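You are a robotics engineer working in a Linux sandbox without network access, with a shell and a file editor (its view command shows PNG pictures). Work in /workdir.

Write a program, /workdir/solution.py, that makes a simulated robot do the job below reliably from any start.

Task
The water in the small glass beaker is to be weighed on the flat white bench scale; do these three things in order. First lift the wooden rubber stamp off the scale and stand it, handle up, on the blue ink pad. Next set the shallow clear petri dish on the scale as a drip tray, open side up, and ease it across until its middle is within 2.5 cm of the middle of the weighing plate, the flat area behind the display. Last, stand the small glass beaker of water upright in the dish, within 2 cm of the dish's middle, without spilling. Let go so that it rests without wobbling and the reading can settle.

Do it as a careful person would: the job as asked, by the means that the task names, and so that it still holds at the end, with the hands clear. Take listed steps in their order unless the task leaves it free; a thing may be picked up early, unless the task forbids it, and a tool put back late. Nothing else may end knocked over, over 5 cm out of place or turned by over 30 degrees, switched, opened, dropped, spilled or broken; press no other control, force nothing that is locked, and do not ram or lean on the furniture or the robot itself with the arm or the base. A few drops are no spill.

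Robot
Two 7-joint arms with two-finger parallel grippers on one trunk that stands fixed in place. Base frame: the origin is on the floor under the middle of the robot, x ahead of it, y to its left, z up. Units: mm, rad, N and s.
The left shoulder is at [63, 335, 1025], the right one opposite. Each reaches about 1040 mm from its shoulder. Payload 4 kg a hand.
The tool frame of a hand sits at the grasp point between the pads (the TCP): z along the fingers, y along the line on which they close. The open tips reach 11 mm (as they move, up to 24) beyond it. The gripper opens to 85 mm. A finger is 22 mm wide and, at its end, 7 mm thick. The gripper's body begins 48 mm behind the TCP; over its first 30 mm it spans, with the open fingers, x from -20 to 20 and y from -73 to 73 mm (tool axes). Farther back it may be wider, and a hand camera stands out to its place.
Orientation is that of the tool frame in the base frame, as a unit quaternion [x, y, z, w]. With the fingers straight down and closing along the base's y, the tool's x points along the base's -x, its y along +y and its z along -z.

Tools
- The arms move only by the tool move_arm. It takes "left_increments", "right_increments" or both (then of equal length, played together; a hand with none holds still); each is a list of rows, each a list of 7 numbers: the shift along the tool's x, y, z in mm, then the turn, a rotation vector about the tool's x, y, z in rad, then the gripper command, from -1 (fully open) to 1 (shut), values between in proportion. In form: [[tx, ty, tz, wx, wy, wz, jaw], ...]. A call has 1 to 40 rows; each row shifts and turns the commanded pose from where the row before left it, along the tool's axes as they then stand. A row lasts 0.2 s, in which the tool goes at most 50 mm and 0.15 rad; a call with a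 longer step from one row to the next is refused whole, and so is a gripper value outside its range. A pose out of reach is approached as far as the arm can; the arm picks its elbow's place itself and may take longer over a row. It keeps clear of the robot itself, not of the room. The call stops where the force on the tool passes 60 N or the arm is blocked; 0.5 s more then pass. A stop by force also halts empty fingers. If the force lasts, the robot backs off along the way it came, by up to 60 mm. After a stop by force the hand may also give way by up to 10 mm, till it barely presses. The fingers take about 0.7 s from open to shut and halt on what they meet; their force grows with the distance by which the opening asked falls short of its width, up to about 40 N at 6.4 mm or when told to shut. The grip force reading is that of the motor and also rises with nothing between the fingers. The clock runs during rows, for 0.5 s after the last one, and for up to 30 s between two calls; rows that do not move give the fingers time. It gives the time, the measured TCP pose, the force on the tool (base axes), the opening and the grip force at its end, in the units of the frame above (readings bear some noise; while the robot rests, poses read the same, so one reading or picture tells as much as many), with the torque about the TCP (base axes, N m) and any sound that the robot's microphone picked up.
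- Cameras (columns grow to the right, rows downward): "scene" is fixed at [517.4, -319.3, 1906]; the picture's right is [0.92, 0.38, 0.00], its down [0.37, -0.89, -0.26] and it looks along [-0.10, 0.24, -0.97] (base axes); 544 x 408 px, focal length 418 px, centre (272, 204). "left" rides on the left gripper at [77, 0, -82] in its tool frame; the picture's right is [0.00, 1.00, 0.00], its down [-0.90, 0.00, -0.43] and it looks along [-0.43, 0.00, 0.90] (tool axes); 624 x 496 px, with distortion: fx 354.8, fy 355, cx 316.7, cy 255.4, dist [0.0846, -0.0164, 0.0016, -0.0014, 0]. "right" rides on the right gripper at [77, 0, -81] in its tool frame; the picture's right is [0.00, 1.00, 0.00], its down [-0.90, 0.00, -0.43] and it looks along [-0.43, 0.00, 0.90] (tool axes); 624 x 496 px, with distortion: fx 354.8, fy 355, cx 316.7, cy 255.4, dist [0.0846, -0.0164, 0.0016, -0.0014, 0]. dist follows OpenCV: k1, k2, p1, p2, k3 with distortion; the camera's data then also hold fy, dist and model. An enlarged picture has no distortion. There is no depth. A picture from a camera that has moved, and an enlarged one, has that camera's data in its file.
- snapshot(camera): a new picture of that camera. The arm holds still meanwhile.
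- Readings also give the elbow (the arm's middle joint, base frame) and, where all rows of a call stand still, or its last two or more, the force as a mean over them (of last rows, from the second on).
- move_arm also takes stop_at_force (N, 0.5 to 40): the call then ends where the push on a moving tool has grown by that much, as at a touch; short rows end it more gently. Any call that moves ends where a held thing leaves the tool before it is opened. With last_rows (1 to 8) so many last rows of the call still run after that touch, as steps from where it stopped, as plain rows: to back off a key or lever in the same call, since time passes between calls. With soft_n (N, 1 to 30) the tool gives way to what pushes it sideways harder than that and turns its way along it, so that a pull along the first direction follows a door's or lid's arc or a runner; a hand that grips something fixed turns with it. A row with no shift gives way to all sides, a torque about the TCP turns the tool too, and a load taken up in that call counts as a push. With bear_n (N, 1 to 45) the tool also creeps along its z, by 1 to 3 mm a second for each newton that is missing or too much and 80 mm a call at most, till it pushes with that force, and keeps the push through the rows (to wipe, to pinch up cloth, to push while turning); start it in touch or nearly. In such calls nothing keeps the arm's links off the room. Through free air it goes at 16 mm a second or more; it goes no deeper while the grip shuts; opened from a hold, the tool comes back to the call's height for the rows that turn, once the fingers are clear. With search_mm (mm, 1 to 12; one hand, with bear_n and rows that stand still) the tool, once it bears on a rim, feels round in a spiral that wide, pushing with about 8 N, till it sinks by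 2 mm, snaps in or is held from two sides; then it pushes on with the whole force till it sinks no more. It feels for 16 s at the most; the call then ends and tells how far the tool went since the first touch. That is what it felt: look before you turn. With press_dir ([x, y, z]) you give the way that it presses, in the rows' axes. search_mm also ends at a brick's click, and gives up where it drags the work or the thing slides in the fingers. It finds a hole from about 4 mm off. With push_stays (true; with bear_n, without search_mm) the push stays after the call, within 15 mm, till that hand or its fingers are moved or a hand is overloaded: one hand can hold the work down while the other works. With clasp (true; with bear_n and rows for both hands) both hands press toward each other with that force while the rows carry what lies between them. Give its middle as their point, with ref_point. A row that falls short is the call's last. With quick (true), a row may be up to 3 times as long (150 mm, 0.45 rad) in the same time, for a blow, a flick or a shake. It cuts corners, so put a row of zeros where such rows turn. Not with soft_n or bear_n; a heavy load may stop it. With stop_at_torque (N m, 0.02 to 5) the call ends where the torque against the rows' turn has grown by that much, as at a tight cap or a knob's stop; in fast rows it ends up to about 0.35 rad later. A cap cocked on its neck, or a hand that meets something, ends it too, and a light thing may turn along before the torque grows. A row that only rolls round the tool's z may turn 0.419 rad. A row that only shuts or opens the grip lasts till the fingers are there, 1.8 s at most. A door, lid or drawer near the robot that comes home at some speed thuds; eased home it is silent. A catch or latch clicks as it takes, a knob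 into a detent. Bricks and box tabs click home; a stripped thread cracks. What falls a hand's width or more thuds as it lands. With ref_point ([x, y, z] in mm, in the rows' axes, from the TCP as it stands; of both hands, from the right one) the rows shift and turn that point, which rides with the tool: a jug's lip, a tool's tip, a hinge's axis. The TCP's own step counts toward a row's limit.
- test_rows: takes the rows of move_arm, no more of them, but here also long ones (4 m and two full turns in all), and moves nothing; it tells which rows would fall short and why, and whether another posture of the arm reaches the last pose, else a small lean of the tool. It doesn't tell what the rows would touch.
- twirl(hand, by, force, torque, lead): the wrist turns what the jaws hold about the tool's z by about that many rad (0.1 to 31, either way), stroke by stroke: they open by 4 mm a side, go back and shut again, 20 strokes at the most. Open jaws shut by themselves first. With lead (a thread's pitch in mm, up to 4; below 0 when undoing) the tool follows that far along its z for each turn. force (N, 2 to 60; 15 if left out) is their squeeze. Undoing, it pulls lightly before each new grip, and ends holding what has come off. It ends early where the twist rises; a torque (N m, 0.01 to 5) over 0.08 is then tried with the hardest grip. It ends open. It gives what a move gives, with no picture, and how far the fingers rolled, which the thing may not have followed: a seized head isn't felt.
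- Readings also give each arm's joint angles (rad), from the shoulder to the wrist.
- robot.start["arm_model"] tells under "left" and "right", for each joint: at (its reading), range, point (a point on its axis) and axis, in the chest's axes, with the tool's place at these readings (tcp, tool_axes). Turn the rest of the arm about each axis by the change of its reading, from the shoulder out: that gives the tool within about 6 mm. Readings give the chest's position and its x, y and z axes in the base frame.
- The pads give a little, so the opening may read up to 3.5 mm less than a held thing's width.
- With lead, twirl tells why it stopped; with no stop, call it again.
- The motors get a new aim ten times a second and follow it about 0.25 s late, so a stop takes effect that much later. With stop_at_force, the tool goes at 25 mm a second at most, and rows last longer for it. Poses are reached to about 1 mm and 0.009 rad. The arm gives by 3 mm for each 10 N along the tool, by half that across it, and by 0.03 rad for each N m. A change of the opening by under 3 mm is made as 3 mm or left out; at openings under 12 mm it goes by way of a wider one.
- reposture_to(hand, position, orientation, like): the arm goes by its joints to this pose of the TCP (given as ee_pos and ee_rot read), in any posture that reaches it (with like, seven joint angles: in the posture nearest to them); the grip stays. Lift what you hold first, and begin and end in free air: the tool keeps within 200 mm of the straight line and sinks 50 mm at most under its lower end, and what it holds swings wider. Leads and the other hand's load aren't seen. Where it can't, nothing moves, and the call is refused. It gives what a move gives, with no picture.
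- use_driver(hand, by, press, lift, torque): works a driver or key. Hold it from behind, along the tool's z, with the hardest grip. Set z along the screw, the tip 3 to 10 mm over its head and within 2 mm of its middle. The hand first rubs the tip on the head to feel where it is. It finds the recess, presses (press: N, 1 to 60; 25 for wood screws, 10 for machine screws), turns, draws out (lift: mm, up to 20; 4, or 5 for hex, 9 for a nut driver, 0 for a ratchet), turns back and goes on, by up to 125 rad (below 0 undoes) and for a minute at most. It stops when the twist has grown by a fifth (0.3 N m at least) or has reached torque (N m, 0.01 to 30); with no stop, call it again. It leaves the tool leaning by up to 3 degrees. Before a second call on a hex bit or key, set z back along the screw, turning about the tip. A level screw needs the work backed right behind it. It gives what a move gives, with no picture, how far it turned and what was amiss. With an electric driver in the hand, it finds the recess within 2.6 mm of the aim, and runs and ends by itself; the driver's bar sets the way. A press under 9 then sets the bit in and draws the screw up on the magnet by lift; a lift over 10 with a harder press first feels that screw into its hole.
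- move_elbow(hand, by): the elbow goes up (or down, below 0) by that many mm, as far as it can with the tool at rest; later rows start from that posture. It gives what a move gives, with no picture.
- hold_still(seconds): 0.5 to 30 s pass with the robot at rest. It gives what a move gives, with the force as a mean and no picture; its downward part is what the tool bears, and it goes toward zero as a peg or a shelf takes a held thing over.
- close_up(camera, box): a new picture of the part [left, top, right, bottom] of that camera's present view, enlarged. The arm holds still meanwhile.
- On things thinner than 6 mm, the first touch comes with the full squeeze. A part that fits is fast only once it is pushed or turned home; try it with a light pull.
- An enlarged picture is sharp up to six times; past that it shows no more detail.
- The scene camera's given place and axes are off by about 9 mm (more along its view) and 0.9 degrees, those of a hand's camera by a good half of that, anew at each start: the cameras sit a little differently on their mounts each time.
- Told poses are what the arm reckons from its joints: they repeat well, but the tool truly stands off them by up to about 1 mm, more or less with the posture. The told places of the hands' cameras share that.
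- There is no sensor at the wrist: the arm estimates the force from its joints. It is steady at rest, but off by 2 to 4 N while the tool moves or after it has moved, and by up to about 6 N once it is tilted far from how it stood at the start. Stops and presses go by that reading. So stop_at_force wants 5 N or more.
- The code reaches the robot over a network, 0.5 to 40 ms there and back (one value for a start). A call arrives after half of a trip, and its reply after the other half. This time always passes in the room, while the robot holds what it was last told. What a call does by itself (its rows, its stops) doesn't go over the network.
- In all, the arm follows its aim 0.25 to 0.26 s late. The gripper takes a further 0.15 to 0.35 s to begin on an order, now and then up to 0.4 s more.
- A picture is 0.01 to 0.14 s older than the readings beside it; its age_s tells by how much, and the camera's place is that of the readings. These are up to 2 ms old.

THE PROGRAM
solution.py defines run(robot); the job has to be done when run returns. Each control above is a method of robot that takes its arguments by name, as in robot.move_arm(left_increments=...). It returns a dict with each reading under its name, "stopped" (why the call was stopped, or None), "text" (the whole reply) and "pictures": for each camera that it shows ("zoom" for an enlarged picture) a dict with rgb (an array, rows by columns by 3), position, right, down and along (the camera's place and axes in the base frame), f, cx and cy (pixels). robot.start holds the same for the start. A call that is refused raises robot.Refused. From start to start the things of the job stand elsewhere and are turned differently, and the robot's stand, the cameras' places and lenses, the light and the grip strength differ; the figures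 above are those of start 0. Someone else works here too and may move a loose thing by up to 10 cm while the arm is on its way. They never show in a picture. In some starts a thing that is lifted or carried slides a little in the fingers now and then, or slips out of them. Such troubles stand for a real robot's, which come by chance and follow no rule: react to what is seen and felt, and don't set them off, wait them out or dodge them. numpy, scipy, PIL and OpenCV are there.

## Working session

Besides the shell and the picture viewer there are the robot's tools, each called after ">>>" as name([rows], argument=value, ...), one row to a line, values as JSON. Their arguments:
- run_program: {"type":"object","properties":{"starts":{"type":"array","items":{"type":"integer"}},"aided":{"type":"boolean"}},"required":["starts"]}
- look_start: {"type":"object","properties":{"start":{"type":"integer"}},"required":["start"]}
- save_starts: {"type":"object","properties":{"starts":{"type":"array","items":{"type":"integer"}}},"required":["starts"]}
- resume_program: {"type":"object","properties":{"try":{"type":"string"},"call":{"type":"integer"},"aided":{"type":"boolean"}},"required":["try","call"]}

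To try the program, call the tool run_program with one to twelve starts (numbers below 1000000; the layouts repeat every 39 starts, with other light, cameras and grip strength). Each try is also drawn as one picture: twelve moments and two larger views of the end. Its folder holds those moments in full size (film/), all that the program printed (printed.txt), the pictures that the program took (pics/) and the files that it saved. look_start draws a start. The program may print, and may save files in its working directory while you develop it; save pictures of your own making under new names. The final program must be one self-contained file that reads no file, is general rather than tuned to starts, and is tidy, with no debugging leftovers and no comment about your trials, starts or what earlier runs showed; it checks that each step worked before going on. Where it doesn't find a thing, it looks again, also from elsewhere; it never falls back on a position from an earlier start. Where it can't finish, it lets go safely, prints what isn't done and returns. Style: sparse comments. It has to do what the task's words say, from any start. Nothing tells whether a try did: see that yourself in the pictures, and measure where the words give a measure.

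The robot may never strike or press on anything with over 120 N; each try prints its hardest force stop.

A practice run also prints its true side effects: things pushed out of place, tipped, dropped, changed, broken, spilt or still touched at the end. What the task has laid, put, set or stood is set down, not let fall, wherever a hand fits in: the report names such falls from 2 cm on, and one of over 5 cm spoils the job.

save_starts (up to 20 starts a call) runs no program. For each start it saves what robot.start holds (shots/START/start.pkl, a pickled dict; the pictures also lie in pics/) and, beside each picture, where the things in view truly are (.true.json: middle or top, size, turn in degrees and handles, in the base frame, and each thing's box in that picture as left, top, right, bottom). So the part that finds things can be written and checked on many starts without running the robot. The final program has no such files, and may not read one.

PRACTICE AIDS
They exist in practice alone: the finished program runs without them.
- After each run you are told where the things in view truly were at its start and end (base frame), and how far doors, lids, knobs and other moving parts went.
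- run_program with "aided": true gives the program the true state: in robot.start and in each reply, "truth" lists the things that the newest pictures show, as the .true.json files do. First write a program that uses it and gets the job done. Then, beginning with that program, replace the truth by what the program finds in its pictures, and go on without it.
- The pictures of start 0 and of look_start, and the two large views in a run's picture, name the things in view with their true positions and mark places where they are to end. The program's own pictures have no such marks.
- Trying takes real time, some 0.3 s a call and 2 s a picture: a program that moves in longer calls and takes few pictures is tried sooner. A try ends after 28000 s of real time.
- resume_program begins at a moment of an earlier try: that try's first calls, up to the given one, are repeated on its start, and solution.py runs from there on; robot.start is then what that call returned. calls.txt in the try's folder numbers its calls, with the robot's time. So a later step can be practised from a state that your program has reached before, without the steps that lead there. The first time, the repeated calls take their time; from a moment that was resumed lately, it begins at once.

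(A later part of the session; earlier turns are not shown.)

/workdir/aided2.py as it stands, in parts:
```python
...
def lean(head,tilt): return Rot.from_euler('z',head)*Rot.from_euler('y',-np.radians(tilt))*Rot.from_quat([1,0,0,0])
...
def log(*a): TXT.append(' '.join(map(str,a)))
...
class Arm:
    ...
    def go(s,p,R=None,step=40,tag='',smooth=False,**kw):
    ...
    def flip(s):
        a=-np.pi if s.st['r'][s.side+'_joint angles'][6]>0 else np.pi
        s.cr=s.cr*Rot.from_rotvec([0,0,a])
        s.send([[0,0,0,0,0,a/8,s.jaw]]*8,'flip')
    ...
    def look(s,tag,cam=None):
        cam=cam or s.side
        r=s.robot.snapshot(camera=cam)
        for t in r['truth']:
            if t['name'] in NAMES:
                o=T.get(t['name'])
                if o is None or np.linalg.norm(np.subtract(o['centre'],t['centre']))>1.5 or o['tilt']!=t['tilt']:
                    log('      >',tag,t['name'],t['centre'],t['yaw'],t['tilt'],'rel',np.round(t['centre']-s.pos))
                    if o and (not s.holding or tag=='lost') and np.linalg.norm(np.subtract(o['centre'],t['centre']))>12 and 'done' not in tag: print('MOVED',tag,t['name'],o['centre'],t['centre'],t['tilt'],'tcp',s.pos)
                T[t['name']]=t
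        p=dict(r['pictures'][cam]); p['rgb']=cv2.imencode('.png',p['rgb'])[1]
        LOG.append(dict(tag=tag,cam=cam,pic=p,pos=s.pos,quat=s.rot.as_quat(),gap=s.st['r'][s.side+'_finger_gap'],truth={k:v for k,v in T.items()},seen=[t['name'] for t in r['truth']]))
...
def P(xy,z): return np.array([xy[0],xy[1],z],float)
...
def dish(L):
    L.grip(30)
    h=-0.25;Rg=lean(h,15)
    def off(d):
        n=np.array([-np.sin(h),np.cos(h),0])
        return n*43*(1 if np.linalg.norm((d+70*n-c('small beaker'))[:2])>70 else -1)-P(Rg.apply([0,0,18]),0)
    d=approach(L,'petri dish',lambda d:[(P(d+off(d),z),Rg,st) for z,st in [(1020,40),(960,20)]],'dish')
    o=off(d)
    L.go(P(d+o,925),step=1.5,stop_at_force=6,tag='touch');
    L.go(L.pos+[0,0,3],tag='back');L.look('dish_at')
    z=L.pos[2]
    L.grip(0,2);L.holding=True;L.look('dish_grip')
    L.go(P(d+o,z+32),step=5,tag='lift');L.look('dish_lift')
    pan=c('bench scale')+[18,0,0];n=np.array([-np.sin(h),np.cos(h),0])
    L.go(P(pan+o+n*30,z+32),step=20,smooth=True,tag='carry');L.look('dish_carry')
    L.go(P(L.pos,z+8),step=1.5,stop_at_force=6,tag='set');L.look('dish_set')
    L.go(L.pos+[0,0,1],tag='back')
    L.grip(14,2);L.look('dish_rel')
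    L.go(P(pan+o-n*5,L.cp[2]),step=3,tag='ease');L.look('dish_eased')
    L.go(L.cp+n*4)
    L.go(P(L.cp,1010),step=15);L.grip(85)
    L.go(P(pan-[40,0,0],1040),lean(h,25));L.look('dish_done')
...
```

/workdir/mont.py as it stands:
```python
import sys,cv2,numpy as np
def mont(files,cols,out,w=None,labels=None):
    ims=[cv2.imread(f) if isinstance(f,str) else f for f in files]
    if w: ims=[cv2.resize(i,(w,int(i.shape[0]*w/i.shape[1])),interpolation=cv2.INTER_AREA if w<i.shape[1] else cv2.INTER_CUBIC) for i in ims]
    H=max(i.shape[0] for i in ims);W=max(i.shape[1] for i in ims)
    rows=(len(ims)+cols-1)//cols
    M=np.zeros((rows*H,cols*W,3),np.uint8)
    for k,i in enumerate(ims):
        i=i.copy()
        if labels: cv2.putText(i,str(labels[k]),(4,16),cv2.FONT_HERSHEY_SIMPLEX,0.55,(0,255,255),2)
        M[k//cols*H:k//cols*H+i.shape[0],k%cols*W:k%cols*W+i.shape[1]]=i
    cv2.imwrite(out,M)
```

```bash
cd /workdir; sed -i 's/^\(.\{170\}\).*/\1/' runs/005_start*/log.txt; grep -n "" runs/005_start0/log.txt | sed -n '/l dish0/,$p' | cut -c1-130 | head -70; echo; grep -n "" runs/005_start21/log.txt | sed -n '/l dish0/,$p' | cut -c1-130
```

```text
22:46.2 l dish0 [ 518.8  209.3 1020.1] F [0.5, -1.1, 0.1] gap 30.1 0.2
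23:47.6 l dish1 [518.6 209.  959.5] F [1.6, -0.1, -0.1] gap 30.1 0.1
24:51.9 l touch [519.1 208.9 939.5] F [-0.3, 0.1, -0.8] gap 30.1 0.0 stopped in row 19 (left hand): the force on the tool changed 
25:52.6 l back [518.8 208.9 942.8] F [0.1, -0.8, -3.4] gap 30.1 0.1
26:54.2 l grip0 [518.7 209.  942.4] F [0.1, -0.3, -3.5] gap 4.5 36.4
27:      > dish_grip petri dish [514.0, 168.0, 919.0] 57.0 3 rel [ -5. -41. -23.]
28:55.8 l lift [518.5 208.8 971.2] F [0.6, 0.1, -1.9] gap 0.0 30.2 stopped in row 7 (left hand): the held thing left the tool; the
29:      > lost petri dish [512.0, 168.0, 917.0] 57.0 0 rel [ -6. -41. -54.]
30:57.6 l grip85 [518.6 208.5 971.4] F [0.3, 0.5, -2.0] gap 85.1 0.0
31:58.7 l  [ 478.7  208.8 1060.7] F [2.7, -0.6, -1.6] gap 85.1 0.0
32:60.3 l grip30 [ 478.9  208.5 1060. ] F [2.4, -0.5, -1.0] gap 29.6 0.0
33:61.2 l dish0 [ 518.5  211.3 1020.3] F [-0.8, -0.7, -0.9] gap 29.6 0.1
34:62.4 l dish1 [518.3 211.  960.2] F [-0.5, -1.2, -0.4] gap 29.6 0.0
35:66.4 l touch [517.5 211.2 939.3] F [-0.5, -2.4, 0.6] gap 29.6 0.0 stopped in row 17 (left hand): the force on the tool changed 
36:67.2 l back [517.5 211.1 942.8] F [-1.1, -2.7, -0.5] gap 29.6 0.1
37:68.7 l grip0 [517.5 211.1 942.6] F [-0.7, -3.0, 0.1] gap 4.5 36.5
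38:      > dish_grip petri dish [513.0, 170.0, 919.0] 57.0 3 rel [ -4. -41. -24.]
39:70.7 l lift [518.4 210.9 975.1] F [-0.3, -0.6, -2.4] gap 4.5 35.8
40:      > dish_lift petri dish [513.0, 169.0, 952.0] 57.0 3 rel [ -5. -42. -23.]
41:72.5 l carry [558.3 143.5 974.7] F [1.1, -0.2, 0.6] gap 0.0 32.0 stopped in row 7 (left hand): the held thing left the tool; th
42:      > lost petri dish [528.0, 149.0, 917.0] 53.0 0 rel [-30.   6. -58.]
43:74.3 l grip85 [558.2 143.4 974.9] F [0.9, -0.4, 0.8] gap 85.1 0.1
44:75.4 l  [ 518.   143.  1059.6] F [-1.5, -0.4, -0.8] gap 85.1 0.1
45:76.8 l grip30 [ 518.1  142.9 1060. ] F [-1.4, -0.3, -0.2] gap 30.4 0.0
46:77.7 l dish0 [ 534.   191.5 1020. ] F [-1.0, -1.5, 0.0] gap 30.4 0.0
47:78.9 l dish1 [534.  192.2 959.4] F [0.3, 0.8, -0.2] gap 30.4 0.0
48:83.0 l touch [533.9 191.7 939.6] F [0.6, -0.4, 1.4] gap 30.4 0.1 stopped in row 18 (left hand): the force on the tool changed b
49:83.7 l back [534.  191.7 942.6] F [0.8, -0.7, -1.1] gap 30.4 0.1
50:85.3 l grip0 [534.  191.7 942.4] F [0.7, -0.7, -1.3] gap 5.1 36.7
51:      > dish_grip petri dish [529.0, 150.0, 918.0] 54.0 1 rel [ -5. -42. -24.]
52:87.3 l lift [534.1 191.8 974.4] F [0.5, -0.2, -0.7] gap 5.1 37.5
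53:      > dish_lift petri dish [529.0, 151.0, 950.0] 54.0 2 rel [ -5. -41. -24.]
54:90.2 l carry [600.9  71.7 973.5] F [1.4, -0.9, -0.2] gap 4.5 35.9
55:      > dish_carry rubber stamp [616.0, -25.0, 943.0] 124.0 89 rel [ 15. -97. -30.]
56:      > dish_carry petri dish [596.0, 30.0, 950.0] 57.0 3 rel [ -5. -42. -24.]
57:93.5 l set [600.3  72.1 960.9] F [1.7, -1.4, 0.4] gap 4.5 36.1 stopped in row 13 (left hand): the force on the tool changed by 
58:      > dish_set petri dish [596.0, 31.0, 937.0] 57.0 3 rel [ -4. -41. -24.]
59:94.3 l back [600.4  71.9 961.5] F [1.7, -1.6, -0.1] gap 4.5 36.2
60:95.6 l grip14 [600.4  71.9 961.6] F [1.8, -2.0, 0.3] gap 14.1 0.1
61:      > dish_rel petri dish [595.0, 31.0, 935.0] 57.0 0 rel [ -5. -41. -27.]
62:98.6 l ease [593.4  37.2 962.2] F [1.3, 0.7, -3.5] gap 14.1 0.3
63:      > dish_eased rubber stamp [617.0, -51.0, 943.0] 133.0 89 rel [ 24. -88. -19.]
64:      > dish_eased petri dish [590.0, 1.0, 935.0] 61.0 0 rel [ -3. -36. -27.]
65:99.4 l  [593.9  41.7 962.4] F [1.4, 0.2, -3.0] gap 14.1 0.0
66:100.7 l  [ 593.6   41.7 1010.5] F [-0.6, -0.8, -1.8] gap 14.1 0.1
67:102.4 l grip85 [ 593.8   41.6 1009.8] F [-0.4, -0.8, -1.2] gap 85.1 0.1
68:103.5 l  [ 5.4760e+02 -8.0000e-01  1.0401e+03] F [0.5, 1.4, -0.6] gap 85.1 0.1
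69:106.0 l beaker0 [ 575.4  203.  1045.3] F [1.5, -0.5, -0.8] gap 85.1 0.2
70:108.0 l beaker1 [ 602.8  196.8 1003.6] F [-0.2, -1.0, -1.2] gap 85.1 0.0
71:110.1 l beaker2 [636.1 188.4 954.4] F [0.1, 0.1, 1.8] gap 85.1 0.0
72:112.2 l grip0 [636.  188.4 954.6] F [-0.2, -0.1, 0.9] gap 54.1 37.9
73:115.2 l lift [636.3 187.9 999.7] F [1.2, -0.8, -2.4] gap 54.1 38.1
74:      > beaker_lift small beaker [637.0, 188.0, 992.0] 8.0 0 rel [ 1.  0. -8.]
75:119.8 l carry [5.901e+02 3.000e-01 9.998e+02] F [-0.4, 1.0, 0.5] gap 56.3 37.4
76:      > beaker_carry small beaker [588.0, 0.0, 984.0] -10.0 3 rel [ -2.  -0. -16.]
77:124.0 l set [ 5.907e+02 -3.000e-01  9.809e+02] F [0.8, 0.3, 1.7] gap 52.5 38.4 stopped in row 18 (left hand): the force on the 
78:      > beaker_set small beaker [591.0, 0.0, 970.0] -9.0 3 rel [  0.   0. -11.]
79:125.4 l grip85 [ 5.905e+02 -1.000e-01  9.807e+02] F [0.8, 0.4, 0.9] gap 85.1 0.0
80:127.3 l  [ 541.8   31.4 1062.5] F [2.4, 0.2, -1.6] gap 85.1 0.1
81:      > done small beaker [589.0, 1.0, 969.0] -10.0 0 rel [ 47. -30. -94.]
82:130.4 l  [ 400.3  329.  1150.9] F [1.1, -0.8, -0.2] gap 85.1 0.1

20:44.2 l dish0 [ 612.4  317.9 1019.3] F [0.1, -0.1, 0.3] gap 30.0 0.0
21:45.3 l dish1 [612.3 317.4 959.9] F [-0.4, -0.9, 1.0] gap 30.0 0.1
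22:49.6 l touch [612.1 318.  939.5] F [-0.3, -0.5, 1.2] gap 30.0 0.1 stopped in row 19 (left hand): the force on the tool changed 
23:50.3 l back [612.4 317.9 943. ] F [0.0, -1.0, -1.6] gap 30.0 0.1
24:51.7 l grip0 [612.2 317.8 941.6] F [0.1, -0.9, -1.4] gap 6.0 31.4
25:      > dish_grip petri dish [607.0, 277.0, 918.0] 49.0 1 rel [ -5. -41. -24.]
26:53.6 l lift [612.  317.9 974.9] F [0.0, -1.2, -1.4] gap 6.0 31.8
27:      > dish_lift petri dish [606.0, 277.0, 951.0] 49.0 1 rel [ -6. -41. -24.]
28:57.5 l carry [701.5 121.5 974.7] F [-0.2, 0.3, -0.6] gap 6.0 31.2
29:      > dish_carry petri dish [696.0, 81.0, 951.0] 49.0 1 rel [ -6. -40. -24.]
30:60.9 l set [701.8 122.5 959.7] F [0.2, 0.4, 1.5] gap 6.0 31.4 stopped in row 14 (left hand): the force on the tool changed by a
31:      > dish_set petri dish [696.0, 82.0, 936.0] 49.0 1 rel [ -6. -40. -24.]
32:61.6 l back [701.7 122.6 960.2] F [0.3, 0.4, 0.2] gap 6.0 31.8
33:63.0 l grip14 [701.6 122.7 960.4] F [0.3, 0.4, 0.5] gap 13.9 0.1
34:      > dish_rel petri dish [696.0, 82.0, 935.0] 49.0 0 rel [ -6. -41. -25.]
35:65.9 l ease [693.1  87.4 960.8] F [1.2, 0.4, -0.6] gap 13.9 0.3
36:      > dish_eased rubber stamp [756.0, 48.0, 966.0] -134.0 0 rel [ 63. -39.   5.]
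37:      > dish_eased petri dish [684.0, 52.0, 935.0] 49.0 0 rel [ -9. -35. -26.]
38:66.6 l  [693.2  91.  960.5] F [0.4, -1.0, -0.7] gap 13.9 0.2
39:68.0 l  [ 693.3   91.1 1009.8] F [-0.7, -0.6, -0.8] gap 13.9 0.2
40:69.8 l grip85 [ 693.3   91.1 1009.7] F [-0.7, -0.6, -0.7] gap 85.2 0.1
41:70.8 l  [ 647.    49.5 1039.9] F [-0.2, -0.6, -0.1] gap 85.2 0.0
42:73.0 l beaker0 [ 696.8  226.8 1044.8] F [-1.5, -0.2, -0.4] gap 85.2 0.1
43:74.9 l beaker1 [ 724.9  223.  1004.2] F [-1.6, 0.2, 0.0] gap 85.2 0.1
44:77.1 l beaker2 [758.5 217.6 954.6] F [-0.9, -1.6, 0.5] gap 85.2 0.0
45:79.1 l grip0 [758.5 217.7 954.4] F [-1.1, -1.6, 0.5] gap 54.0 31.9
46:82.0 l lift [758.5 218.  999.6] F [1.4, -1.3, -1.1] gap 54.0 31.0
47:      > beaker_lift small beaker [759.0, 218.0, 992.0] 115.0 0 rel [ 0.  0. -8.]
48:86.3 l carry [ 683.3   51.2 1000.4] F [0.2, 0.0, -2.1] gap 54.0 30.6
49:      > beaker_carry small beaker [684.0, 51.0, 992.0] 100.0 0 rel [ 1. -0. -8.]
50:90.9 l set [684.3  50.6 976.4] F [0.7, -1.7, 0.5] gap 53.5 31.0 stopped in row 20 (left hand): the force on the tool changed by
51:      > beaker_set small beaker [685.0, 51.0, 969.0] 100.0 0 rel [ 1.  0. -7.]
52:92.5 l grip85 [684.3  50.6 976.4] F [0.4, -1.6, 0.1] gap 85.2 0.1
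53:94.5 l  [ 631.8   75.4 1058.4] F [1.4, -1.4, -0.3] gap 85.2 0.2
54:97.6 l  [ 400.2  329.2 1150.7] F [1.2, -1.1, 1.0] gap 85.2 0.1
```

```bash
cd /workdir; python3 - <<'E'
s=open('aided2.py').read()
s=s.replace("a=-np.pi if s.st['r'][s.side+'_joint angles'][6]>0 else np.pi","a=-np.pi*np.sign(s.st['r'][s.side+'_joint angles'][6])*(1 if s.side=='left' else -1)")
s=s.replace("L.go(L.pos+[0,0,3],tag='back')","L.go(L.pos+[0,0,1.2],tag='back')").replace("h=-0.25;Rg=lean(h,15)","h=-0.25;Rg=lean(h,11)")
s=s.replace("L.go(P(d+o,z+32),step=5,tag='lift')","L.go(P(d+o,z+32),step=5,smooth=True,tag='lift')")
s=s.replace("'done' not in tag","'done' not in tag and 'eased' not in tag")
open('aided2.py','w').write(s);open('solution.py','w').write(s)
E
```

```text
(no output)
```

>>> run_program(starts=[0,1,2,3,4,5,6,8], aided=true)

```text
start 0: the program ran to its end; ended at 91 s after 74 calls; force stops 0; side effects: stamp tipped; picture: runs/006_start0/film.png
truly, at the start (base frame, mm): rubber stamp middle [561.0, -24.0, 966.0], turned 137.0 degrees; ink pad middle [527.0, -350.0, 916.0], turned -52.0 degrees; petri dish middle [513.0, 166.0, 917.0], turned 57.0 degrees; bench scale pan top [588.0, 0.0, 928.0], turned -90.0 degrees; small beaker middle [636.0, 189.0, 947.0], turned 8.0 degrees; bench scale tare button middle [484.0, -55.0, 929.0], slid to -0.0 (shut 0.0, open 2.0); bench scale middle [570.0, 0.0, 919.0], turned -90.0 degrees; long wing bolt middle [755.0, -197.0, 965.0], turned 4.0 degrees; long wing bolt middle [755.0, -137.0, 965.0], turned -70.0 degrees; long wing bolt middle [756.0, -264.0, 965.0], turned 78.0 degrees; long wing bolt middle [756.0, -320.0, 965.0], turned 152.0 degrees; long wing bolt middle [815.0, -201.0, 965.0],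 turned 41.0 degrees; long bolt tray middle [785.0, -230.0, 918.0], turned -90.0 degrees; long wing bolt middle [815.0, -134.0, 965.0], turned -33.0 degrees; long wing bolt middle [814.0, -261.0, 965.0], turned 115.0 degrees
truly, at the end (base frame, mm): rubber stamp middle [504.0, -258.0, 925.0], turned 131.0 degrees; ink pad middle [527.0, -350.0, 916.0], turned -52.0 degrees; petri dish middle [593.0, 1.0, 935.0], turned 60.0 degrees; bench scale pan top [588.0, 0.0, 928.0], turned -90.0 degrees; small beaker middle [588.0, 4.0, 969.0], turned -10.0 degrees; sieve lid middle [630.0, 444.0, 972.0], turned -90.0 degrees; test sieve middle [630.0, 444.0, 944.0], turned -122.0 degrees; sieve pan middle [630.0, 444.0, 920.0], turned -90.0 degrees; bench scale tare button middle [484.0, -55.0, 929.0], slid to -0.0 (shut 0.0, open 2.0); long wing bolt middle [756.0, -320.0, 965.0], turned 152.0 degrees; long wing bolt middle [756.0, -264.0, 965.0], turned 78.0 degrees; bench scale middle [570.0, 0.0, 919.0], turned -90.0 degrees; long wing bolt middle [755.0, -197.0, 965.0], turned 4.0 degrees
truly, parts that move: bench scale tare button slides from 0 (shut) to 2 (open) mm: -0 at the start, -0 to -0 on the way, -0 at the end
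carry [ 533.4 -284.9 1000. ] stopped in row 16 (right hand): the held thing left the tool; the commanded pose is now the measured one
MOVED lost rubber stamp [561.0, -23.0, 982.0] [504.0, -258.0, 925.0] 89 tcp [ 533.4 -284.9 1000. ]
TIPPED rubber stamp

start 1: the program ran to its end; ended at 98 s after 76 calls; force stops 0; side effects: none; picture: runs/006_start1/film.png
truly, at the start (base frame, mm): rubber stamp middle [647.0, 19.0, 966.0], turned 149.0 degrees; ink pad middle [575.0, -196.0, 916.0], turned 29.0 degrees; petri dish middle [570.0, 190.0, 917.0], turned -90.0 degrees; bench scale pan top [638.0, 0.0, 928.0], turned -90.0 degrees; small beaker middle [687.0, 172.0, 947.0], turned -71.0 degrees; bench scale tare button middle [534.0, -55.0, 929.0], slid to -0.0 (shut 0.0, open 2.0); bench scale middle [620.0, 0.0, 919.0], turned -90.0 degrees
truly, at the end (base frame, mm): rubber stamp middle [575.0, -196.0, 960.0], turned 179.0 degrees; ink pad middle [575.0, -196.0, 916.0], turned 29.0 degrees; petri dish middle [640.0, 1.0, 935.0], turned -89.0 degrees; bench scale pan top [638.0, 0.0, 928.0], turned -90.0 degrees; small beaker middle [640.0, 0.0, 969.0], turned -87.0 degrees; sieve lid middle [680.0, 444.0, 972.0], turned -90.0 degrees; test sieve middle [680.0, 444.0, 944.0], turned -122.0 degrees; sieve pan middle [680.0, 444.0, 920.0], turned -90.0 degrees; bench scale tare button middle [534.0, -55.0, 929.0], slid to -0.0 (shut 0.0, open 2.0); long wing bolt middle [806.0, -320.0, 965.0], turned 152.0 degrees
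truly, parts that move: bench scale tare button slides from 0 (shut) to 2 (open) mm: -0 at the start, -0 to -0 on the way, -0 at the end

start 2: the program ran to its end; ended at 109 s after 91 calls; force stops 0; side effects: none; picture: runs/006_start2/film.png
truly, at the start (base frame, mm): rubber stamp middle [641.0, -96.0, 966.0], turned -69.0 degrees; ink pad middle [565.0, -336.0, 916.0], turned 143.0 degrees; petri dish middle [567.0, 122.0, 917.0], turned -67.0 degrees; bench scale pan top [638.0, -50.0, 928.0], turned -90.0 degrees; small beaker middle [682.0, 123.0, 947.0], turned 158.0 degrees; bench scale tare button middle [534.0, -105.0, 929.0], slid to -0.0 (shut 0.0, open 2.0); bench scale middle [620.0, -50.0, 919.0], turned -90.0 degrees; long wing bolt middle [805.0, -187.0, 965.0], turned -70.0 degrees; long wing bolt middle [805.0, -248.0, 965.0], turned 4.0 degrees; long wing bolt middle [806.0, -314.0, 965.0], turned 78.0 degrees
truly, at the end (base frame, mm): rubber stamp middle [565.0, -336.0, 960.0], turned -46.0 degrees; ink pad middle [565.0, -336.0, 916.0], turned 143.0 degrees; petri dish middle [642.0, -49.0, 935.0], turned -61.0 degrees; bench scale pan top [638.0, -50.0, 928.0], turned -90.0 degrees; small beaker middle [640.0, -48.0, 969.0], turned 144.0 degrees; sieve lid middle [680.0, 394.0, 972.0], turned -90.0 degrees; test sieve middle [680.0, 394.0, 944.0], turned -122.0 degrees; sieve pan middle [680.0, 394.0, 920.0], turned -90.0 degrees; bench scale tare button middle [534.0, -105.0, 929.0], slid to -0.0 (shut 0.0, open 2.0); long wing bolt middle [806.0, -370.0, 965.0], turned 152.0 degrees; long wing bolt middle [806.0, -314.0, 965.0], turned 78.0 degrees
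truly, parts that move: bench scale tare button slides from 0 (shut) to 2 (open) mm: -0 at the start, -0 to -0 on the way, -0 at the end
lift [574.1 164.7 972.3] stopped in row 10 (left hand): the held thing left the tool; the commanded pose is now the measured one

start 3: the program ran to its end; ended at 105 s after 84 calls; force stops 0; side effects: none; picture: runs/006_start3/film.png
truly, at the start (base frame, mm): rubber stamp middle [573.0, 51.0, 966.0], turned 174.0 degrees; ink pad middle [558.0, -352.0, 916.0], turned 152.0 degrees; petri dish middle [551.0, 273.0, 917.0], turned -62.0 degrees; bench scale pan top [638.0, 50.0, 928.0], turned -90.0 degrees; small beaker middle [708.0, 185.0, 947.0], turned -83.0 degrees; bench scale tare button middle [534.0, -5.0, 929.0], slid to -0.0 (shut 0.0, open 2.0); bench scale middle [620.0, 50.0, 919.0], turned -90.0 degrees
truly, at the end (base frame, mm): rubber stamp middle [558.0, -352.0, 960.0], turned 152.0 degrees; ink pad middle [558.0, -352.0, 916.0], turned 152.0 degrees; petri dish middle [587.0, 330.0, 917.0], turned -61.0 degrees; bench scale pan top [638.0, 50.0, 928.0], turned -90.0 degrees; small beaker middle [586.0, 331.0, 951.0], turned -70.0 degrees; sieve lid middle [680.0, 494.0, 972.0], turned -90.0 degrees; test sieve middle [680.0, 494.0, 944.0], turned -122.0 degrees; sieve pan middle [680.0, 494.0, 920.0], turned -90.0 degrees; bench scale middle [620.0, 50.0, 919.0], turned -90.0 degrees; bench scale tare button middle [534.0, -5.0, 929.0], slid to -0.0 (shut 0.0, open 2.0)
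truly, parts that move: bench scale tare button slides from 0 (shut) to 2 (open) mm: -0 at the start, -0 to -0 on the way, -0 at the end
MOVED dish_1 petri dish [551.0, 273.0, 917.0] [575.0, 311.0, 917.0] 0 tcp [557.2 316.1 959.4]
MOVED dish_0 petri dish [575.0, 311.0, 917.0] [587.0, 330.0, 917.0] 0 tcp [ 581.5  353.6 1019.1]

start 4: the program ran to its end; ended at 98 s after 76 calls; force stops 0; side effects: none; picture: runs/006_start4/film.png
truly, at the start (base frame, mm): rubber stamp middle [609.0, -104.0, 966.0], turned -35.0 degrees; ink pad middle [507.0, -311.0, 916.0], turned 75.0 degrees; petri dish middle [502.0, 147.0, 917.0], turned -158.0 degrees; bench scale pan top [588.0, -50.0, 928.0], turned -90.0 degrees; small beaker middle [628.0, 129.0, 947.0], turned -55.0 degrees; bench scale tare button middle [484.0, -105.0, 929.0], slid to -0.0 (shut 0.0, open 2.0); sieve lid middle [630.0, 394.0, 972.0], turned -90.0 degrees; test sieve middle [630.0, 394.0, 944.0], turned -122.0 degrees; bench scale middle [570.0, -50.0, 919.0], turned -90.0 degrees; sieve pan middle [630.0, 394.0, 920.0], turned -90.0 degrees
truly, at the end (base frame, mm): rubber stamp middle [507.0, -312.0, 960.0], turned -100.0 degrees; ink pad middle [507.0, -311.0, 916.0], turned 75.0 degrees; petri dish middle [591.0, -49.0, 935.0], turned -156.0 degrees; bench scale pan top [588.0, -50.0, 928.0], turned -90.0 degrees; small beaker middle [591.0, -49.0, 969.0], turned -71.0 degrees; sieve lid middle [630.0, 394.0, 972.0], turned -90.0 degrees; test sieve middle [630.0, 394.0, 944.0], turned -122.0 degrees; sieve pan middle [630.0, 394.0, 920.0], turned -90.0 degrees; bench scale tare button middle [484.0, -105.0, 929.0], slid to -0.0 (shut 0.0, open 2.0); long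 wing bolt middle [756.0, -370.0, 965.0], turned 152.0 degrees; long wing bolt middle [756.0, -314.0, 965.0], turned 78.0 degrees; long wing bolt middle [755.0, -248.0, 965.0], turned 4.0 degrees; bench scale middle [570.0, -50.0, 919.0], turned -90.0 degrees; soil core middle [762.0, -502.0, 939.0], turned -105.0 degrees; long wing bolt middle [755.0, -187.0, 965.0], turned -70.0 degrees
truly, parts that move: bench scale tare button slides from 0 (shut) to 2 (open) mm: -0 at the start, -0 to -0 on the way, -0 at the end

start 5: the program ran to its end; ended at 103 s after 84 calls; force stops 0; side effects: none; picture: runs/006_start5/film.png
truly, at the start (base frame, mm): rubber stamp middle [626.0, 83.0, 966.0], turned -147.0 degrees; ink pad middle [729.0, -228.0, 916.0], turned -8.0 degrees; petri dish middle [627.0, 221.0, 917.0], turned -149.0 degrees; bench scale pan top [688.0, 50.0, 928.0], turned -90.0 degrees; small beaker middle [745.0, 220.0, 947.0], turned -56.0 degrees; bench scale tare button middle [584.0, -5.0, 929.0], slid to -0.0 (shut 0.0, open 2.0); bench scale middle [670.0, 50.0, 919.0], turned -90.0 degrees; sieve lid middle [730.0, 494.0, 972.0], turned -90.0 degrees
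truly, at the end (base frame, mm): rubber stamp middle [729.0, -228.0, 960.0], turned 172.0 degrees; ink pad middle [729.0, -228.0, 916.0], turned -8.0 degrees; petri dish middle [686.0, 53.0, 935.0], turned -148.0 degrees; bench scale pan top [688.0, 50.0, 928.0], turned -90.0 degrees; small beaker middle [687.0, 53.0, 969.0], turned -70.0 degrees; bench scale tare button middle [584.0, -5.0, 929.0], slid to -0.0 (shut 0.0, open 2.0)
truly, parts that move: bench scale tare button slides from 0 (shut) to 2 (open) mm: -0 at the start, -0 to -0 on the way, -0 at the end
MOVED dish_1 petri dish [627.0, 221.0, 917.0] [643.0, 257.0, 917.0] 0 tcp [634.4 263.8 959.8]
MOVED dish_0 petri dish [643.0, 257.0, 917.0] [659.0, 291.0, 917.0] 0 tcp [ 650.6  299.9 1020.2]

start 6: the program ran to its end; ended at 101 s after 76 calls; force stops 0; side effects: none; picture: runs/006_start6/film.png
truly, at the start (base frame, mm): rubber stamp middle [630.0, -10.0, 966.0], turned -22.0 degrees; ink pad middle [715.0, -321.0, 916.0], turned 88.0 degrees; petri dish middle [644.0, 212.0, 917.0], turned 70.0 degrees; bench scale pan top [688.0, 0.0, 928.0], turned -90.0 degrees; small beaker middle [745.0, 256.0, 947.0], turned -8.0 degrees; bench scale tare button middle [584.0, -55.0, 929.0], slid to -0.0 (shut 0.0, open 2.0); bench scale middle [670.0, 0.0, 919.0], turned -90.0 degrees; sieve lid middle [730.0, 444.0, 972.0], turned -90.0 degrees; test sieve middle [730.0, 444.0, 944.0], turned -122.0 degrees; sieve pan middle [730.0, 444.0, 920.0], turned -90.0 degrees; long wing bolt middle [855.0, -197.0, 965.0], turned 4.0 degrees; long wing bolt middle [855.0, -137.0, 965.0], turned -70.0 degrees
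truly, at the end (base frame, mm): rubber stamp middle [715.0, -321.0, 960.0], turned -92.0 degrees; ink pad middle [715.0, -321.0, 916.0], turned 89.0 degrees; petri dish middle [686.0, 2.0, 935.0], turned 61.0 degrees; bench scale pan top [688.0, 0.0, 928.0], turned -90.0 degrees; small beaker middle [686.0, 1.0, 969.0], turned -30.0 degrees; sieve lid middle [730.0, 444.0, 972.0], turned -90.0 degrees; test sieve middle [730.0, 444.0, 944.0], turned -122.0 degrees; sieve pan middle [730.0, 444.0, 920.0], turned -90.0 degrees; bench scale tare button middle [584.0, -55.0, 929.0], slid to -0.0 (shut 0.0, open 2.0)
truly, parts that move: bench scale tare button slides from 0 (shut) to 2 (open) mm: -0 at the start, -0 to -0 on the way, -0 at the end

start 8: the program ran to its end; ended at 104 s after 76 calls; force stops 0; side effects: none; picture: runs/006_start8/film.png
truly, at the start (base frame, mm): rubber stamp middle [611.0, 18.0, 968.0], turned 178.0 degrees; ink pad middle [674.0, -379.0, 916.0], turned -18.0 degrees; petri dish middle [639.0, 211.0, 917.0], turned 108.0 degrees; bench scale pan top [688.0, 50.0, 928.0], turned -90.0 degrees; small beaker middle [765.0, 279.0, 947.0], turned -83.0 degrees; bench scale tare button middle [584.0, -5.0, 929.0], slid to -0.0 (shut 0.0, open 2.0); bench scale middle [670.0, 50.0, 919.0], turned -90.0 degrees
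truly, at the end (base frame, mm): rubber stamp middle [674.0, -383.0, 960.0], turned 161.0 degrees; ink pad middle [674.0, -379.0, 916.0], turned -18.0 degrees; petri dish middle [690.0, 49.0, 935.0], turned 113.0 degrees; bench scale pan top [688.0, 50.0, 928.0], turned -90.0 degrees; small beaker middle [691.0, 48.0, 969.0], turned -103.0 degrees; sieve lid middle [730.0, 494.0, 972.0], turned -90.0 degrees; test sieve middle [730.0, 494.0, 944.0], turned -122.0 degrees; sieve pan middle [730.0, 494.0, 920.0], turned -90.0 degrees; bench scale tare button middle [584.0, -5.0, 929.0], slid to -0.0 (shut 0.0, open 2.0)
truly, parts that move: bench scale tare button slides from 0 (shut) to 2 (open) mm: -0 at the start, -0 to -0 on the way, -0 at the end
```

```bash
cd /workdir; f(){ sed -n "/$2/,/$3/p" runs/$1/log.txt | cut -c1-${4:-120}; echo; }; f 006_start0 "r stamp2" "r grip85"; f 006_start3 "l dish0" "dish_grip" | tail -8; f 006_start2 "l touch" "dish_lift"; grep -h "rel \[" runs/006_*/log.txt | grep -E "(stamp_(lift|carry|set) rubber|beaker_(lift|carry|set) small|dish_(lift|carry|set) petri)" | awk '{print $2,$9,$11,$12,$13,$14,$15}' | sort | uniq -c | sort -k2 | head -70 | column -c 200
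```

```text
20.3 r stamp2 [561.2 -23.8 985.6] F [-0.5, -2.9, -0.2] gap 85.1 0.0
22.1 r grip0 [561.2 -24.  985.6] F [-0.2, -3.4, -0.1] gap 28.5 40.0
23.3 r lift [ 561.3  -23.3 1000.5] F [-1.1, -1.3, -1.0] gap 28.5 40.1
      > stamp_lift rubber stamp [561.0, -23.0, 982.0] 137.0 0 rel [ -0.   0. -18.]
26.8 r carry [ 533.4 -284.9 1000. ] F [-1.3, -1.7, -1.0] gap 0.0 32.0 stopped in row 16 (right hand): the held thing lef
      > lost rubber stamp [504.0, -258.0, 925.0] 131.0 89 rel [-29.  27. -75.]
28.6 r grip85 [ 533.5 -284.9 1000.3] F [-1.0, -1.7, -0.7] gap 85.1 0.0

      > beaker_carry small beaker [587.0, 330.0, 991.0] -70.0 0 rel [-0.  0. -7.]
99.7 l set [588.1 329.9 963.8] F [-0.4, 0.1, -2.1] gap 54.4 32.3
      > beaker_set small beaker [589.0, 330.0, 957.0] -70.0 0 rel [ 1.  0. -7.]
101.2 l grip85 [588.1 329.9 964. ] F [-1.1, -0.3, -0.1] gap 84.8 0.1
103.1 l  [ 530.6  330.8 1046.2] F [-0.5, 0.5, -0.8] gap 84.8 0.0
      > done small beaker [586.0, 331.0, 951.0] -70.0 0 rel [ 55.   0. -95.]
104.8 l  [ 401.4  330.2 1150.2] F [0.2, 0.8, 2.2] gap 84.8 0.0

49.4 l touch [573.5 164.1 939.2] F [-2.7, 0.6, 1.6] gap 29.7 0.1 stopped in row 19 (left hand): the force on the tool ch
50.1 l back [573.8 164.1 940.1] F [-2.2, -0.2, 0.8] gap 29.7 0.1
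51.6 l grip0 [573.8 164.1 940.2] F [-2.1, -0.2, 0.9] gap 5.1 19.3
      > dish_grip petri dish [568.0, 123.0, 918.0] -66.0 1 rel [ -6. -41. -22.]
54.0 l lift [574.1 164.7 972.3] F [-2.6, 0.8, 0.7] gap 0.0 17.2 stopped in row 10 (left hand): the held thing left the t
      > lost petri dish [569.0, 130.0, 917.0] -66.0 0 rel [ -5. -35. -55.]
55.6 l grip85 [574.2 164.7 972.5] F [-2.6, 0.8, 0.8] gap 85.3 0.1
56.7 l  [ 534.4  164.5 1060.3] F [-2.2, 0.0, 0.8] gap 85.3 0.0
58.0 l grip30 [ 534.1  164.7 1060.4] F [-2.3, -0.1, 0.9] gap 30.0 0.2
58.9 l dish0 [ 576.5  172.5 1019.2] F [0.1, 0.3, 0.5] gap 30.0 0.1
60.1 l dish1 [576.1 172.5 959.8] F [-1.4, -0.3, 0.3] gap 30.0 0.1
64.3 l touch [576.3 172.8 939.1] F [-1.0, 1.1, 1.6] gap 30.0 0.1 stopped in row 19 (left hand): the force on the tool ch
65.0 l back [576.1 172.7 940.2] F [-1.4, 0.4, 0.7] gap 30.0 0.1
66.4 l grip0 [576.  172.8 940.3] F [-1.3, 0.4, 0.9] gap 5.1 18.5
      > dish_grip petri dish [570.0, 132.0, 918.0] -66.0 1 rel [ -6. -41. -22.]
68.9 l lift [575.8 171.8 972.2] F [-1.3, 0.3, 0.6] gap 5.1 18.7
      > dish_lift petri dish [570.0, 131.0, 950.0] -66.0 1 rel [ -6. -41. -22.]
bash: column: command not found
```

```bash
cd /workdir; cat > data.py <<'E'
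import pickle,cv2,numpy as np,glob
def load(run):
    L=pickle.load(open(f'runs/{run}/log.pkl','rb'))
    for e in L: e['pic']['rgb']=cv2.imdecode(e['pic']['rgb'],1); e['run']=run
    return L
E
python3 - <<'E'
from data import *
from mont import *
L=load('006_start0')
want=['pad_far','scale_far','stamp_0','stamp_lift','after_lost','glass_far','dish_0','dish_1','dish_carry','beaker_0','beaker_carry','done']
es=[next(e for e in L if e['tag']==w) for w in want]
mont([e['pic']['rgb'][...,::-1] for e in es],4,'v/a.png',w=470,labels=want)
E
```

```text
(no output)
```

View /workdir/v/a.png

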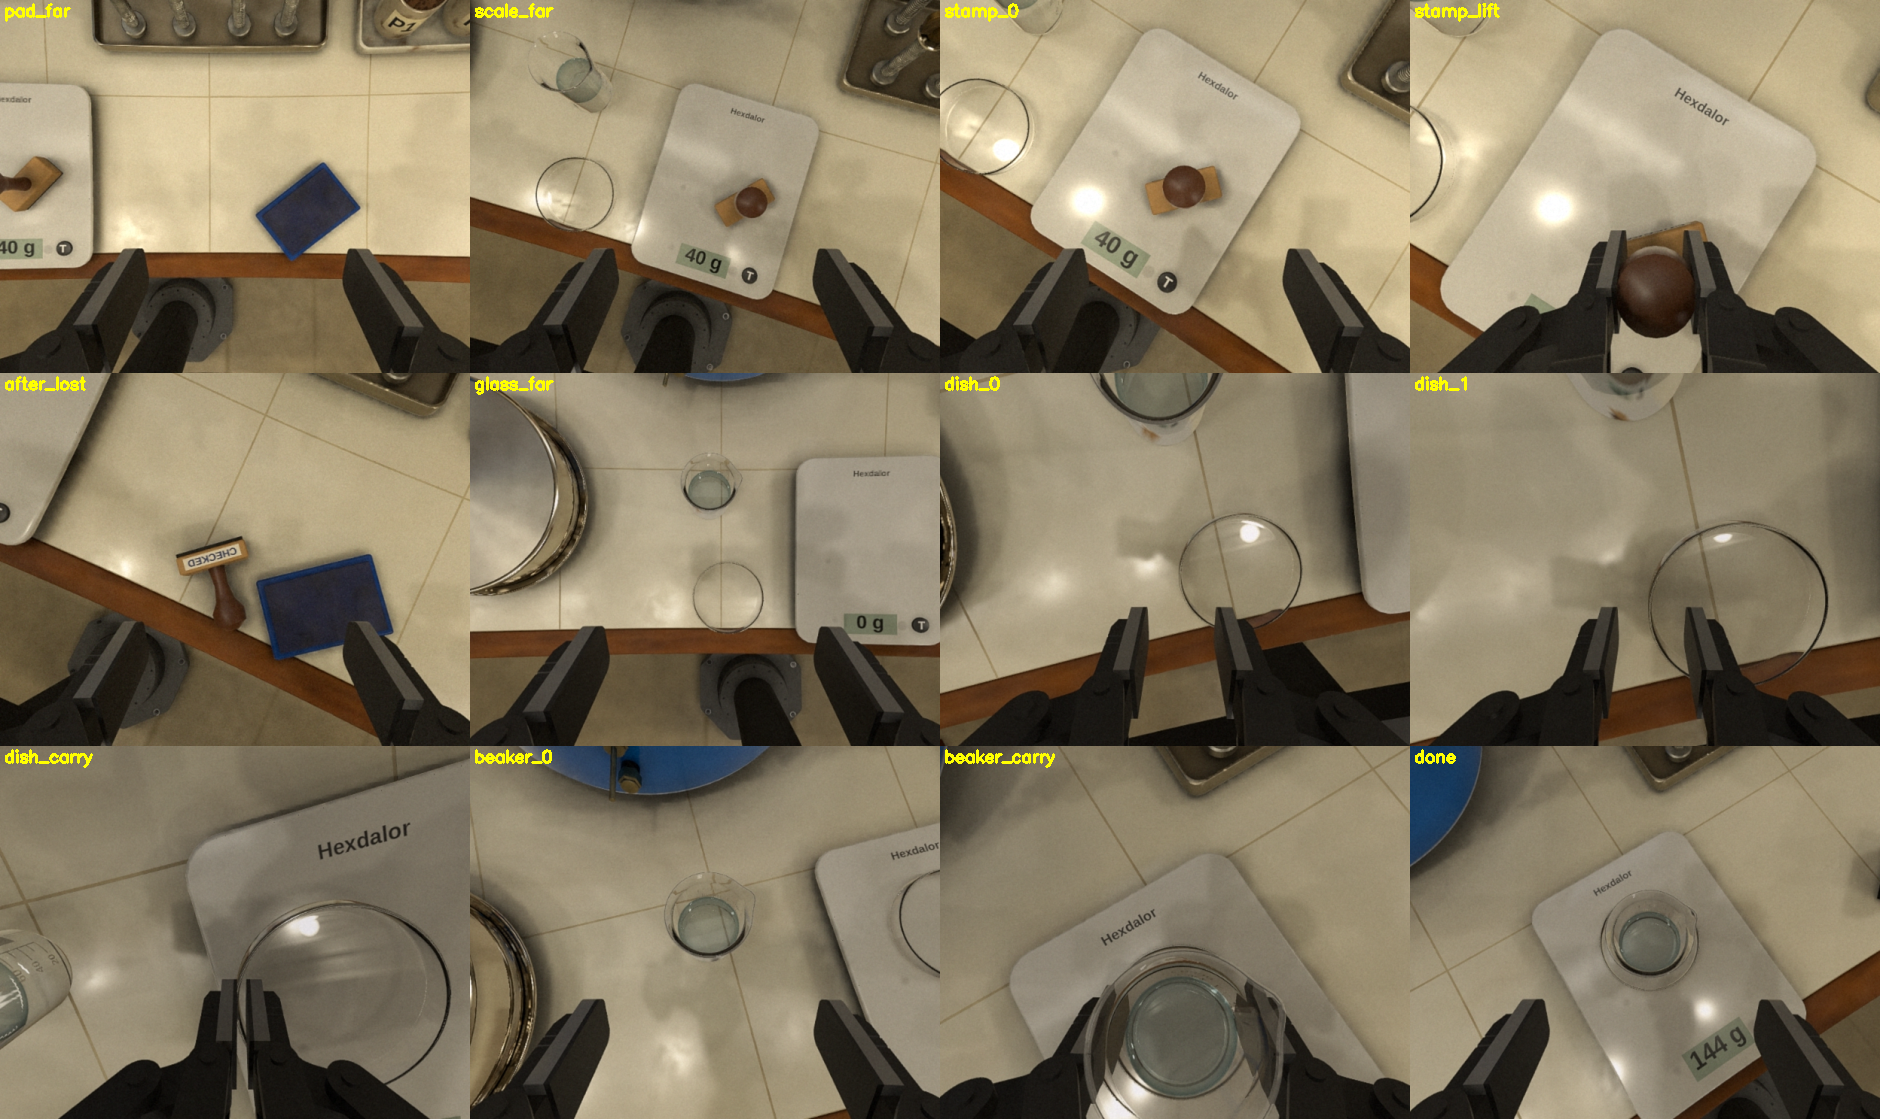

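```bash
cd /workdir; sed -n "/l dish0/,/l carry/p" runs/006_start3/log.txt | cut -c1-110 | head -14 | tail -9; for r in runs/006_*; do echo $r $(grep -m1 grip0 $r/log.txt | awk '{print $NF}') $(grep -h "rel \[" $r/log.txt | grep -E "(stamp_(lift|carry|set) rubber|beaker_(lift|carry|set) small|dish_(lift|carry|set) petri)" | sed 's/.*> \(.\)[a-z]*_\(.\).*\] [-0-9.]* \([0-9]*\) rel/\1\2 t\3/; s/\.//g; s/ \+/ /g'); done; grep -h "left the tool" runs/00[56]*/log.txt | cut -c1-60
```

```text
      > dish_0 petri dish [587.0, 330.0, 917.0] -61.0 0 rel [   6.  -24. -102.]
52.9 l  [ 580.7  353.8 1029.5] F [1.4, 1.4, 0.2] gap 30.1 0.1
53.6 l dish0 [ 593.2  372.6 1019.8] F [1.2, 0.1, 1.1] gap 30.1 0.1
54.8 l dish1 [593.  372.4 959.5] F [1.0, -0.6, 0.7] gap 30.1 0.0
56.8 l touch [593.4 372.5 955.3] F [0.6, -0.3, 0.7] gap 30.1 0.0 stopped in row 7 (left hand): the force on th
57.5 l back [593.2 372.5 956. ] F [0.9, -0.1, 0.0] gap 30.1 0.1
59.0 l grip0 [593.4 372.5 956.1] F [0.8, -0.3, -0.1] gap 0.0 28.3
61.6 l lift [593.5 372.  987.9] F [-0.6, 1.0, -0.7] gap 0.0 28.1
66.1 l carry [651.6 121.2 987.3] F [-0.6, 1.4, 0.3] gap 0.0 28.1
runs/006_start0 40.0 sl t0 [ -0 0 -18] dl t1 [ -6 -41 -22] dc t2 [ -6 -41 -22] ds t2 [ -7 -40 -22] bl t5 [ -2 0 -14] bc t5 [ -1 1 -14] bs t5 [ -2 1 -14]
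runs/006_start1 40.7 sl t0 [ 0 0 -18] sc t0 [ -0 -0 -18] ss t0 [ -0 -0 -19] dl t2 [ -6 -41 -21] dc t2 [ -6 -41 -21] ds t2 [ -7 -41 -22] bl t0 [ 2 -0 -8] bc t0 [ 1 -1 -9] bs t0 [ 1 -1 -8]
runs/006_start2 20.7 sl t0 [ 0 -1 -19] sc t0 [ 0 -1 -19] ss t0 [ 0 0 -18] dl t1 [ -6 -41 -22] dc t2 [ -6 -41 -22] ds t2 [ -6 -41 -22] bl t0 [ 0 -1 -8] bc t2 [ 0 1 -14] bs t2 [ 0 -0 -14]
runs/006_start3 34.7 sl t0 [ -0 -0 -19] sc t1 [ -0 -0 -19] ss t1 [ -0 0 -18] bl t0 [ 1 0 -7] bc t0 [-0 0 -7] bs t0 [ 1 0 -7]
runs/006_start4 28.9 sl t0 [ 0 0 -18] sc t0 [ -0 -1 -18] ss t0 [ 0 -1 -18] dl t1 [ -7 -41 -23] dc t1 [ -6 -40 -22] ds t1 [ -7 -41 -22] bl t0 [ 0 -0 -9] bc t0 [ 0 -0 -8] bs t0 [-0 0 -8]
runs/006_start5 38.2 sl t0 [ 0 0 -19] sc t0 [ 0 -0 -19] ss t0 [ 1 -0 -18] dl t0 [ -6 -40 -23] dc t0 [ -6 -41 -23] ds t0 [ -7 -41 -23] bl t0 [ 1 -1 -9] bc t0 [ 1 -0 -10] bs t0 [ 1 -0 -9]
runs/006_start6 20.5 sl t0 [ 0 0 -18] sc t0 [ 0 -0 -18] ss t0 [ 0 -0 -18] dl t0 [ -6 -41 -22] dc t0 [ -6 -41 -23] ds t0 [ -7 -41 -22] bl t0 [ 0 -0 -9] bc t0 [-0 0 -9] bs t0 [ 0 0 -9]
runs/006_start8 39.0 sl t5 [ 0 -1 -19] sc t5 [ 0 -2 -19] ss t5 [ 0 -1 -20] dl t1 [ -6 -42 -23] dc t1 [ -6 -41 -22] ds t1 [ -6 -41 -22] bl t1 [-0 -1 -8] bc t0 [-0 -0 -7] bs t0 [-0 -1 -7]
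55.8 l lift [518.5 208.8 971.2] F [0.6, 0.1, -1.9] gap 0.0 3
72.5 l carry [558.3 143.5 974.7] F [1.1, -0.2, 0.6] gap 0.0 
26.8 r carry [ 533.4 -284.9 1000. ] F [-1.3, -1.7, -1.0] gap
54.0 l lift [574.1 164.7 972.3] F [-2.6, 0.8, 0.7] gap 0.0 1
```

```bash
cd /workdir; cat > cal0.py <<'E'
from data import *
from mont import *
from scipy.spatial.transform import Rotation as Rot
def proj(p,X):
    d=X-p['position'];w=d@p['along'];x=d@p['right']/w;y=d@p['down']/w
    k1,k2,p1,p2,k3=p.get('dist',np.zeros(5));r2=x*x+y*y;g=1+r2*(k1+r2*(k2+r2*k3))
    return np.stack([p['cx']+p['f']*(x*g+2*p1*x*y+p2*(r2+2*x*x)),p['cy']+p.get('fy',p['f'])*(y*g+p1*(r2+2*y*y)+2*p2*x*y)],-1)
if __name__=='__main__':
  ims=[]
  for run in ['006_start1','006_start4']:
    e=next(e for e in load(run) if e['tag']=='beaker_0');p=e['pic'];R=Rot.from_quat(e['quat'])
    im=cv2.resize((255*(p['rgb'][270:,60:580,::-1]/255.)**.6).astype('u1'),None,fx=3,fy=3,interpolation=cv2.INTER_CUBIC)
    for s in (1,-1):
        pts=np.array([[11,49.5,-25],[11,49.5,11],[11,42.5,11],[-11,42.5,11],[-11,42.5,-25],[11,42.5,-25],[11,42.5,11]])*[1,s,1]
        uv=(proj(p,R.apply(pts)+e['pos'])-[60,270]+.5)*3-.5
        cv2.polylines(im,[np.round(uv).astype(np.int32)],False,(0,0,255),1)
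    ims.append(im)
  mont(ims,1,'v/a.png')
E
python3 cal0.py
```

```text
(no output)
```

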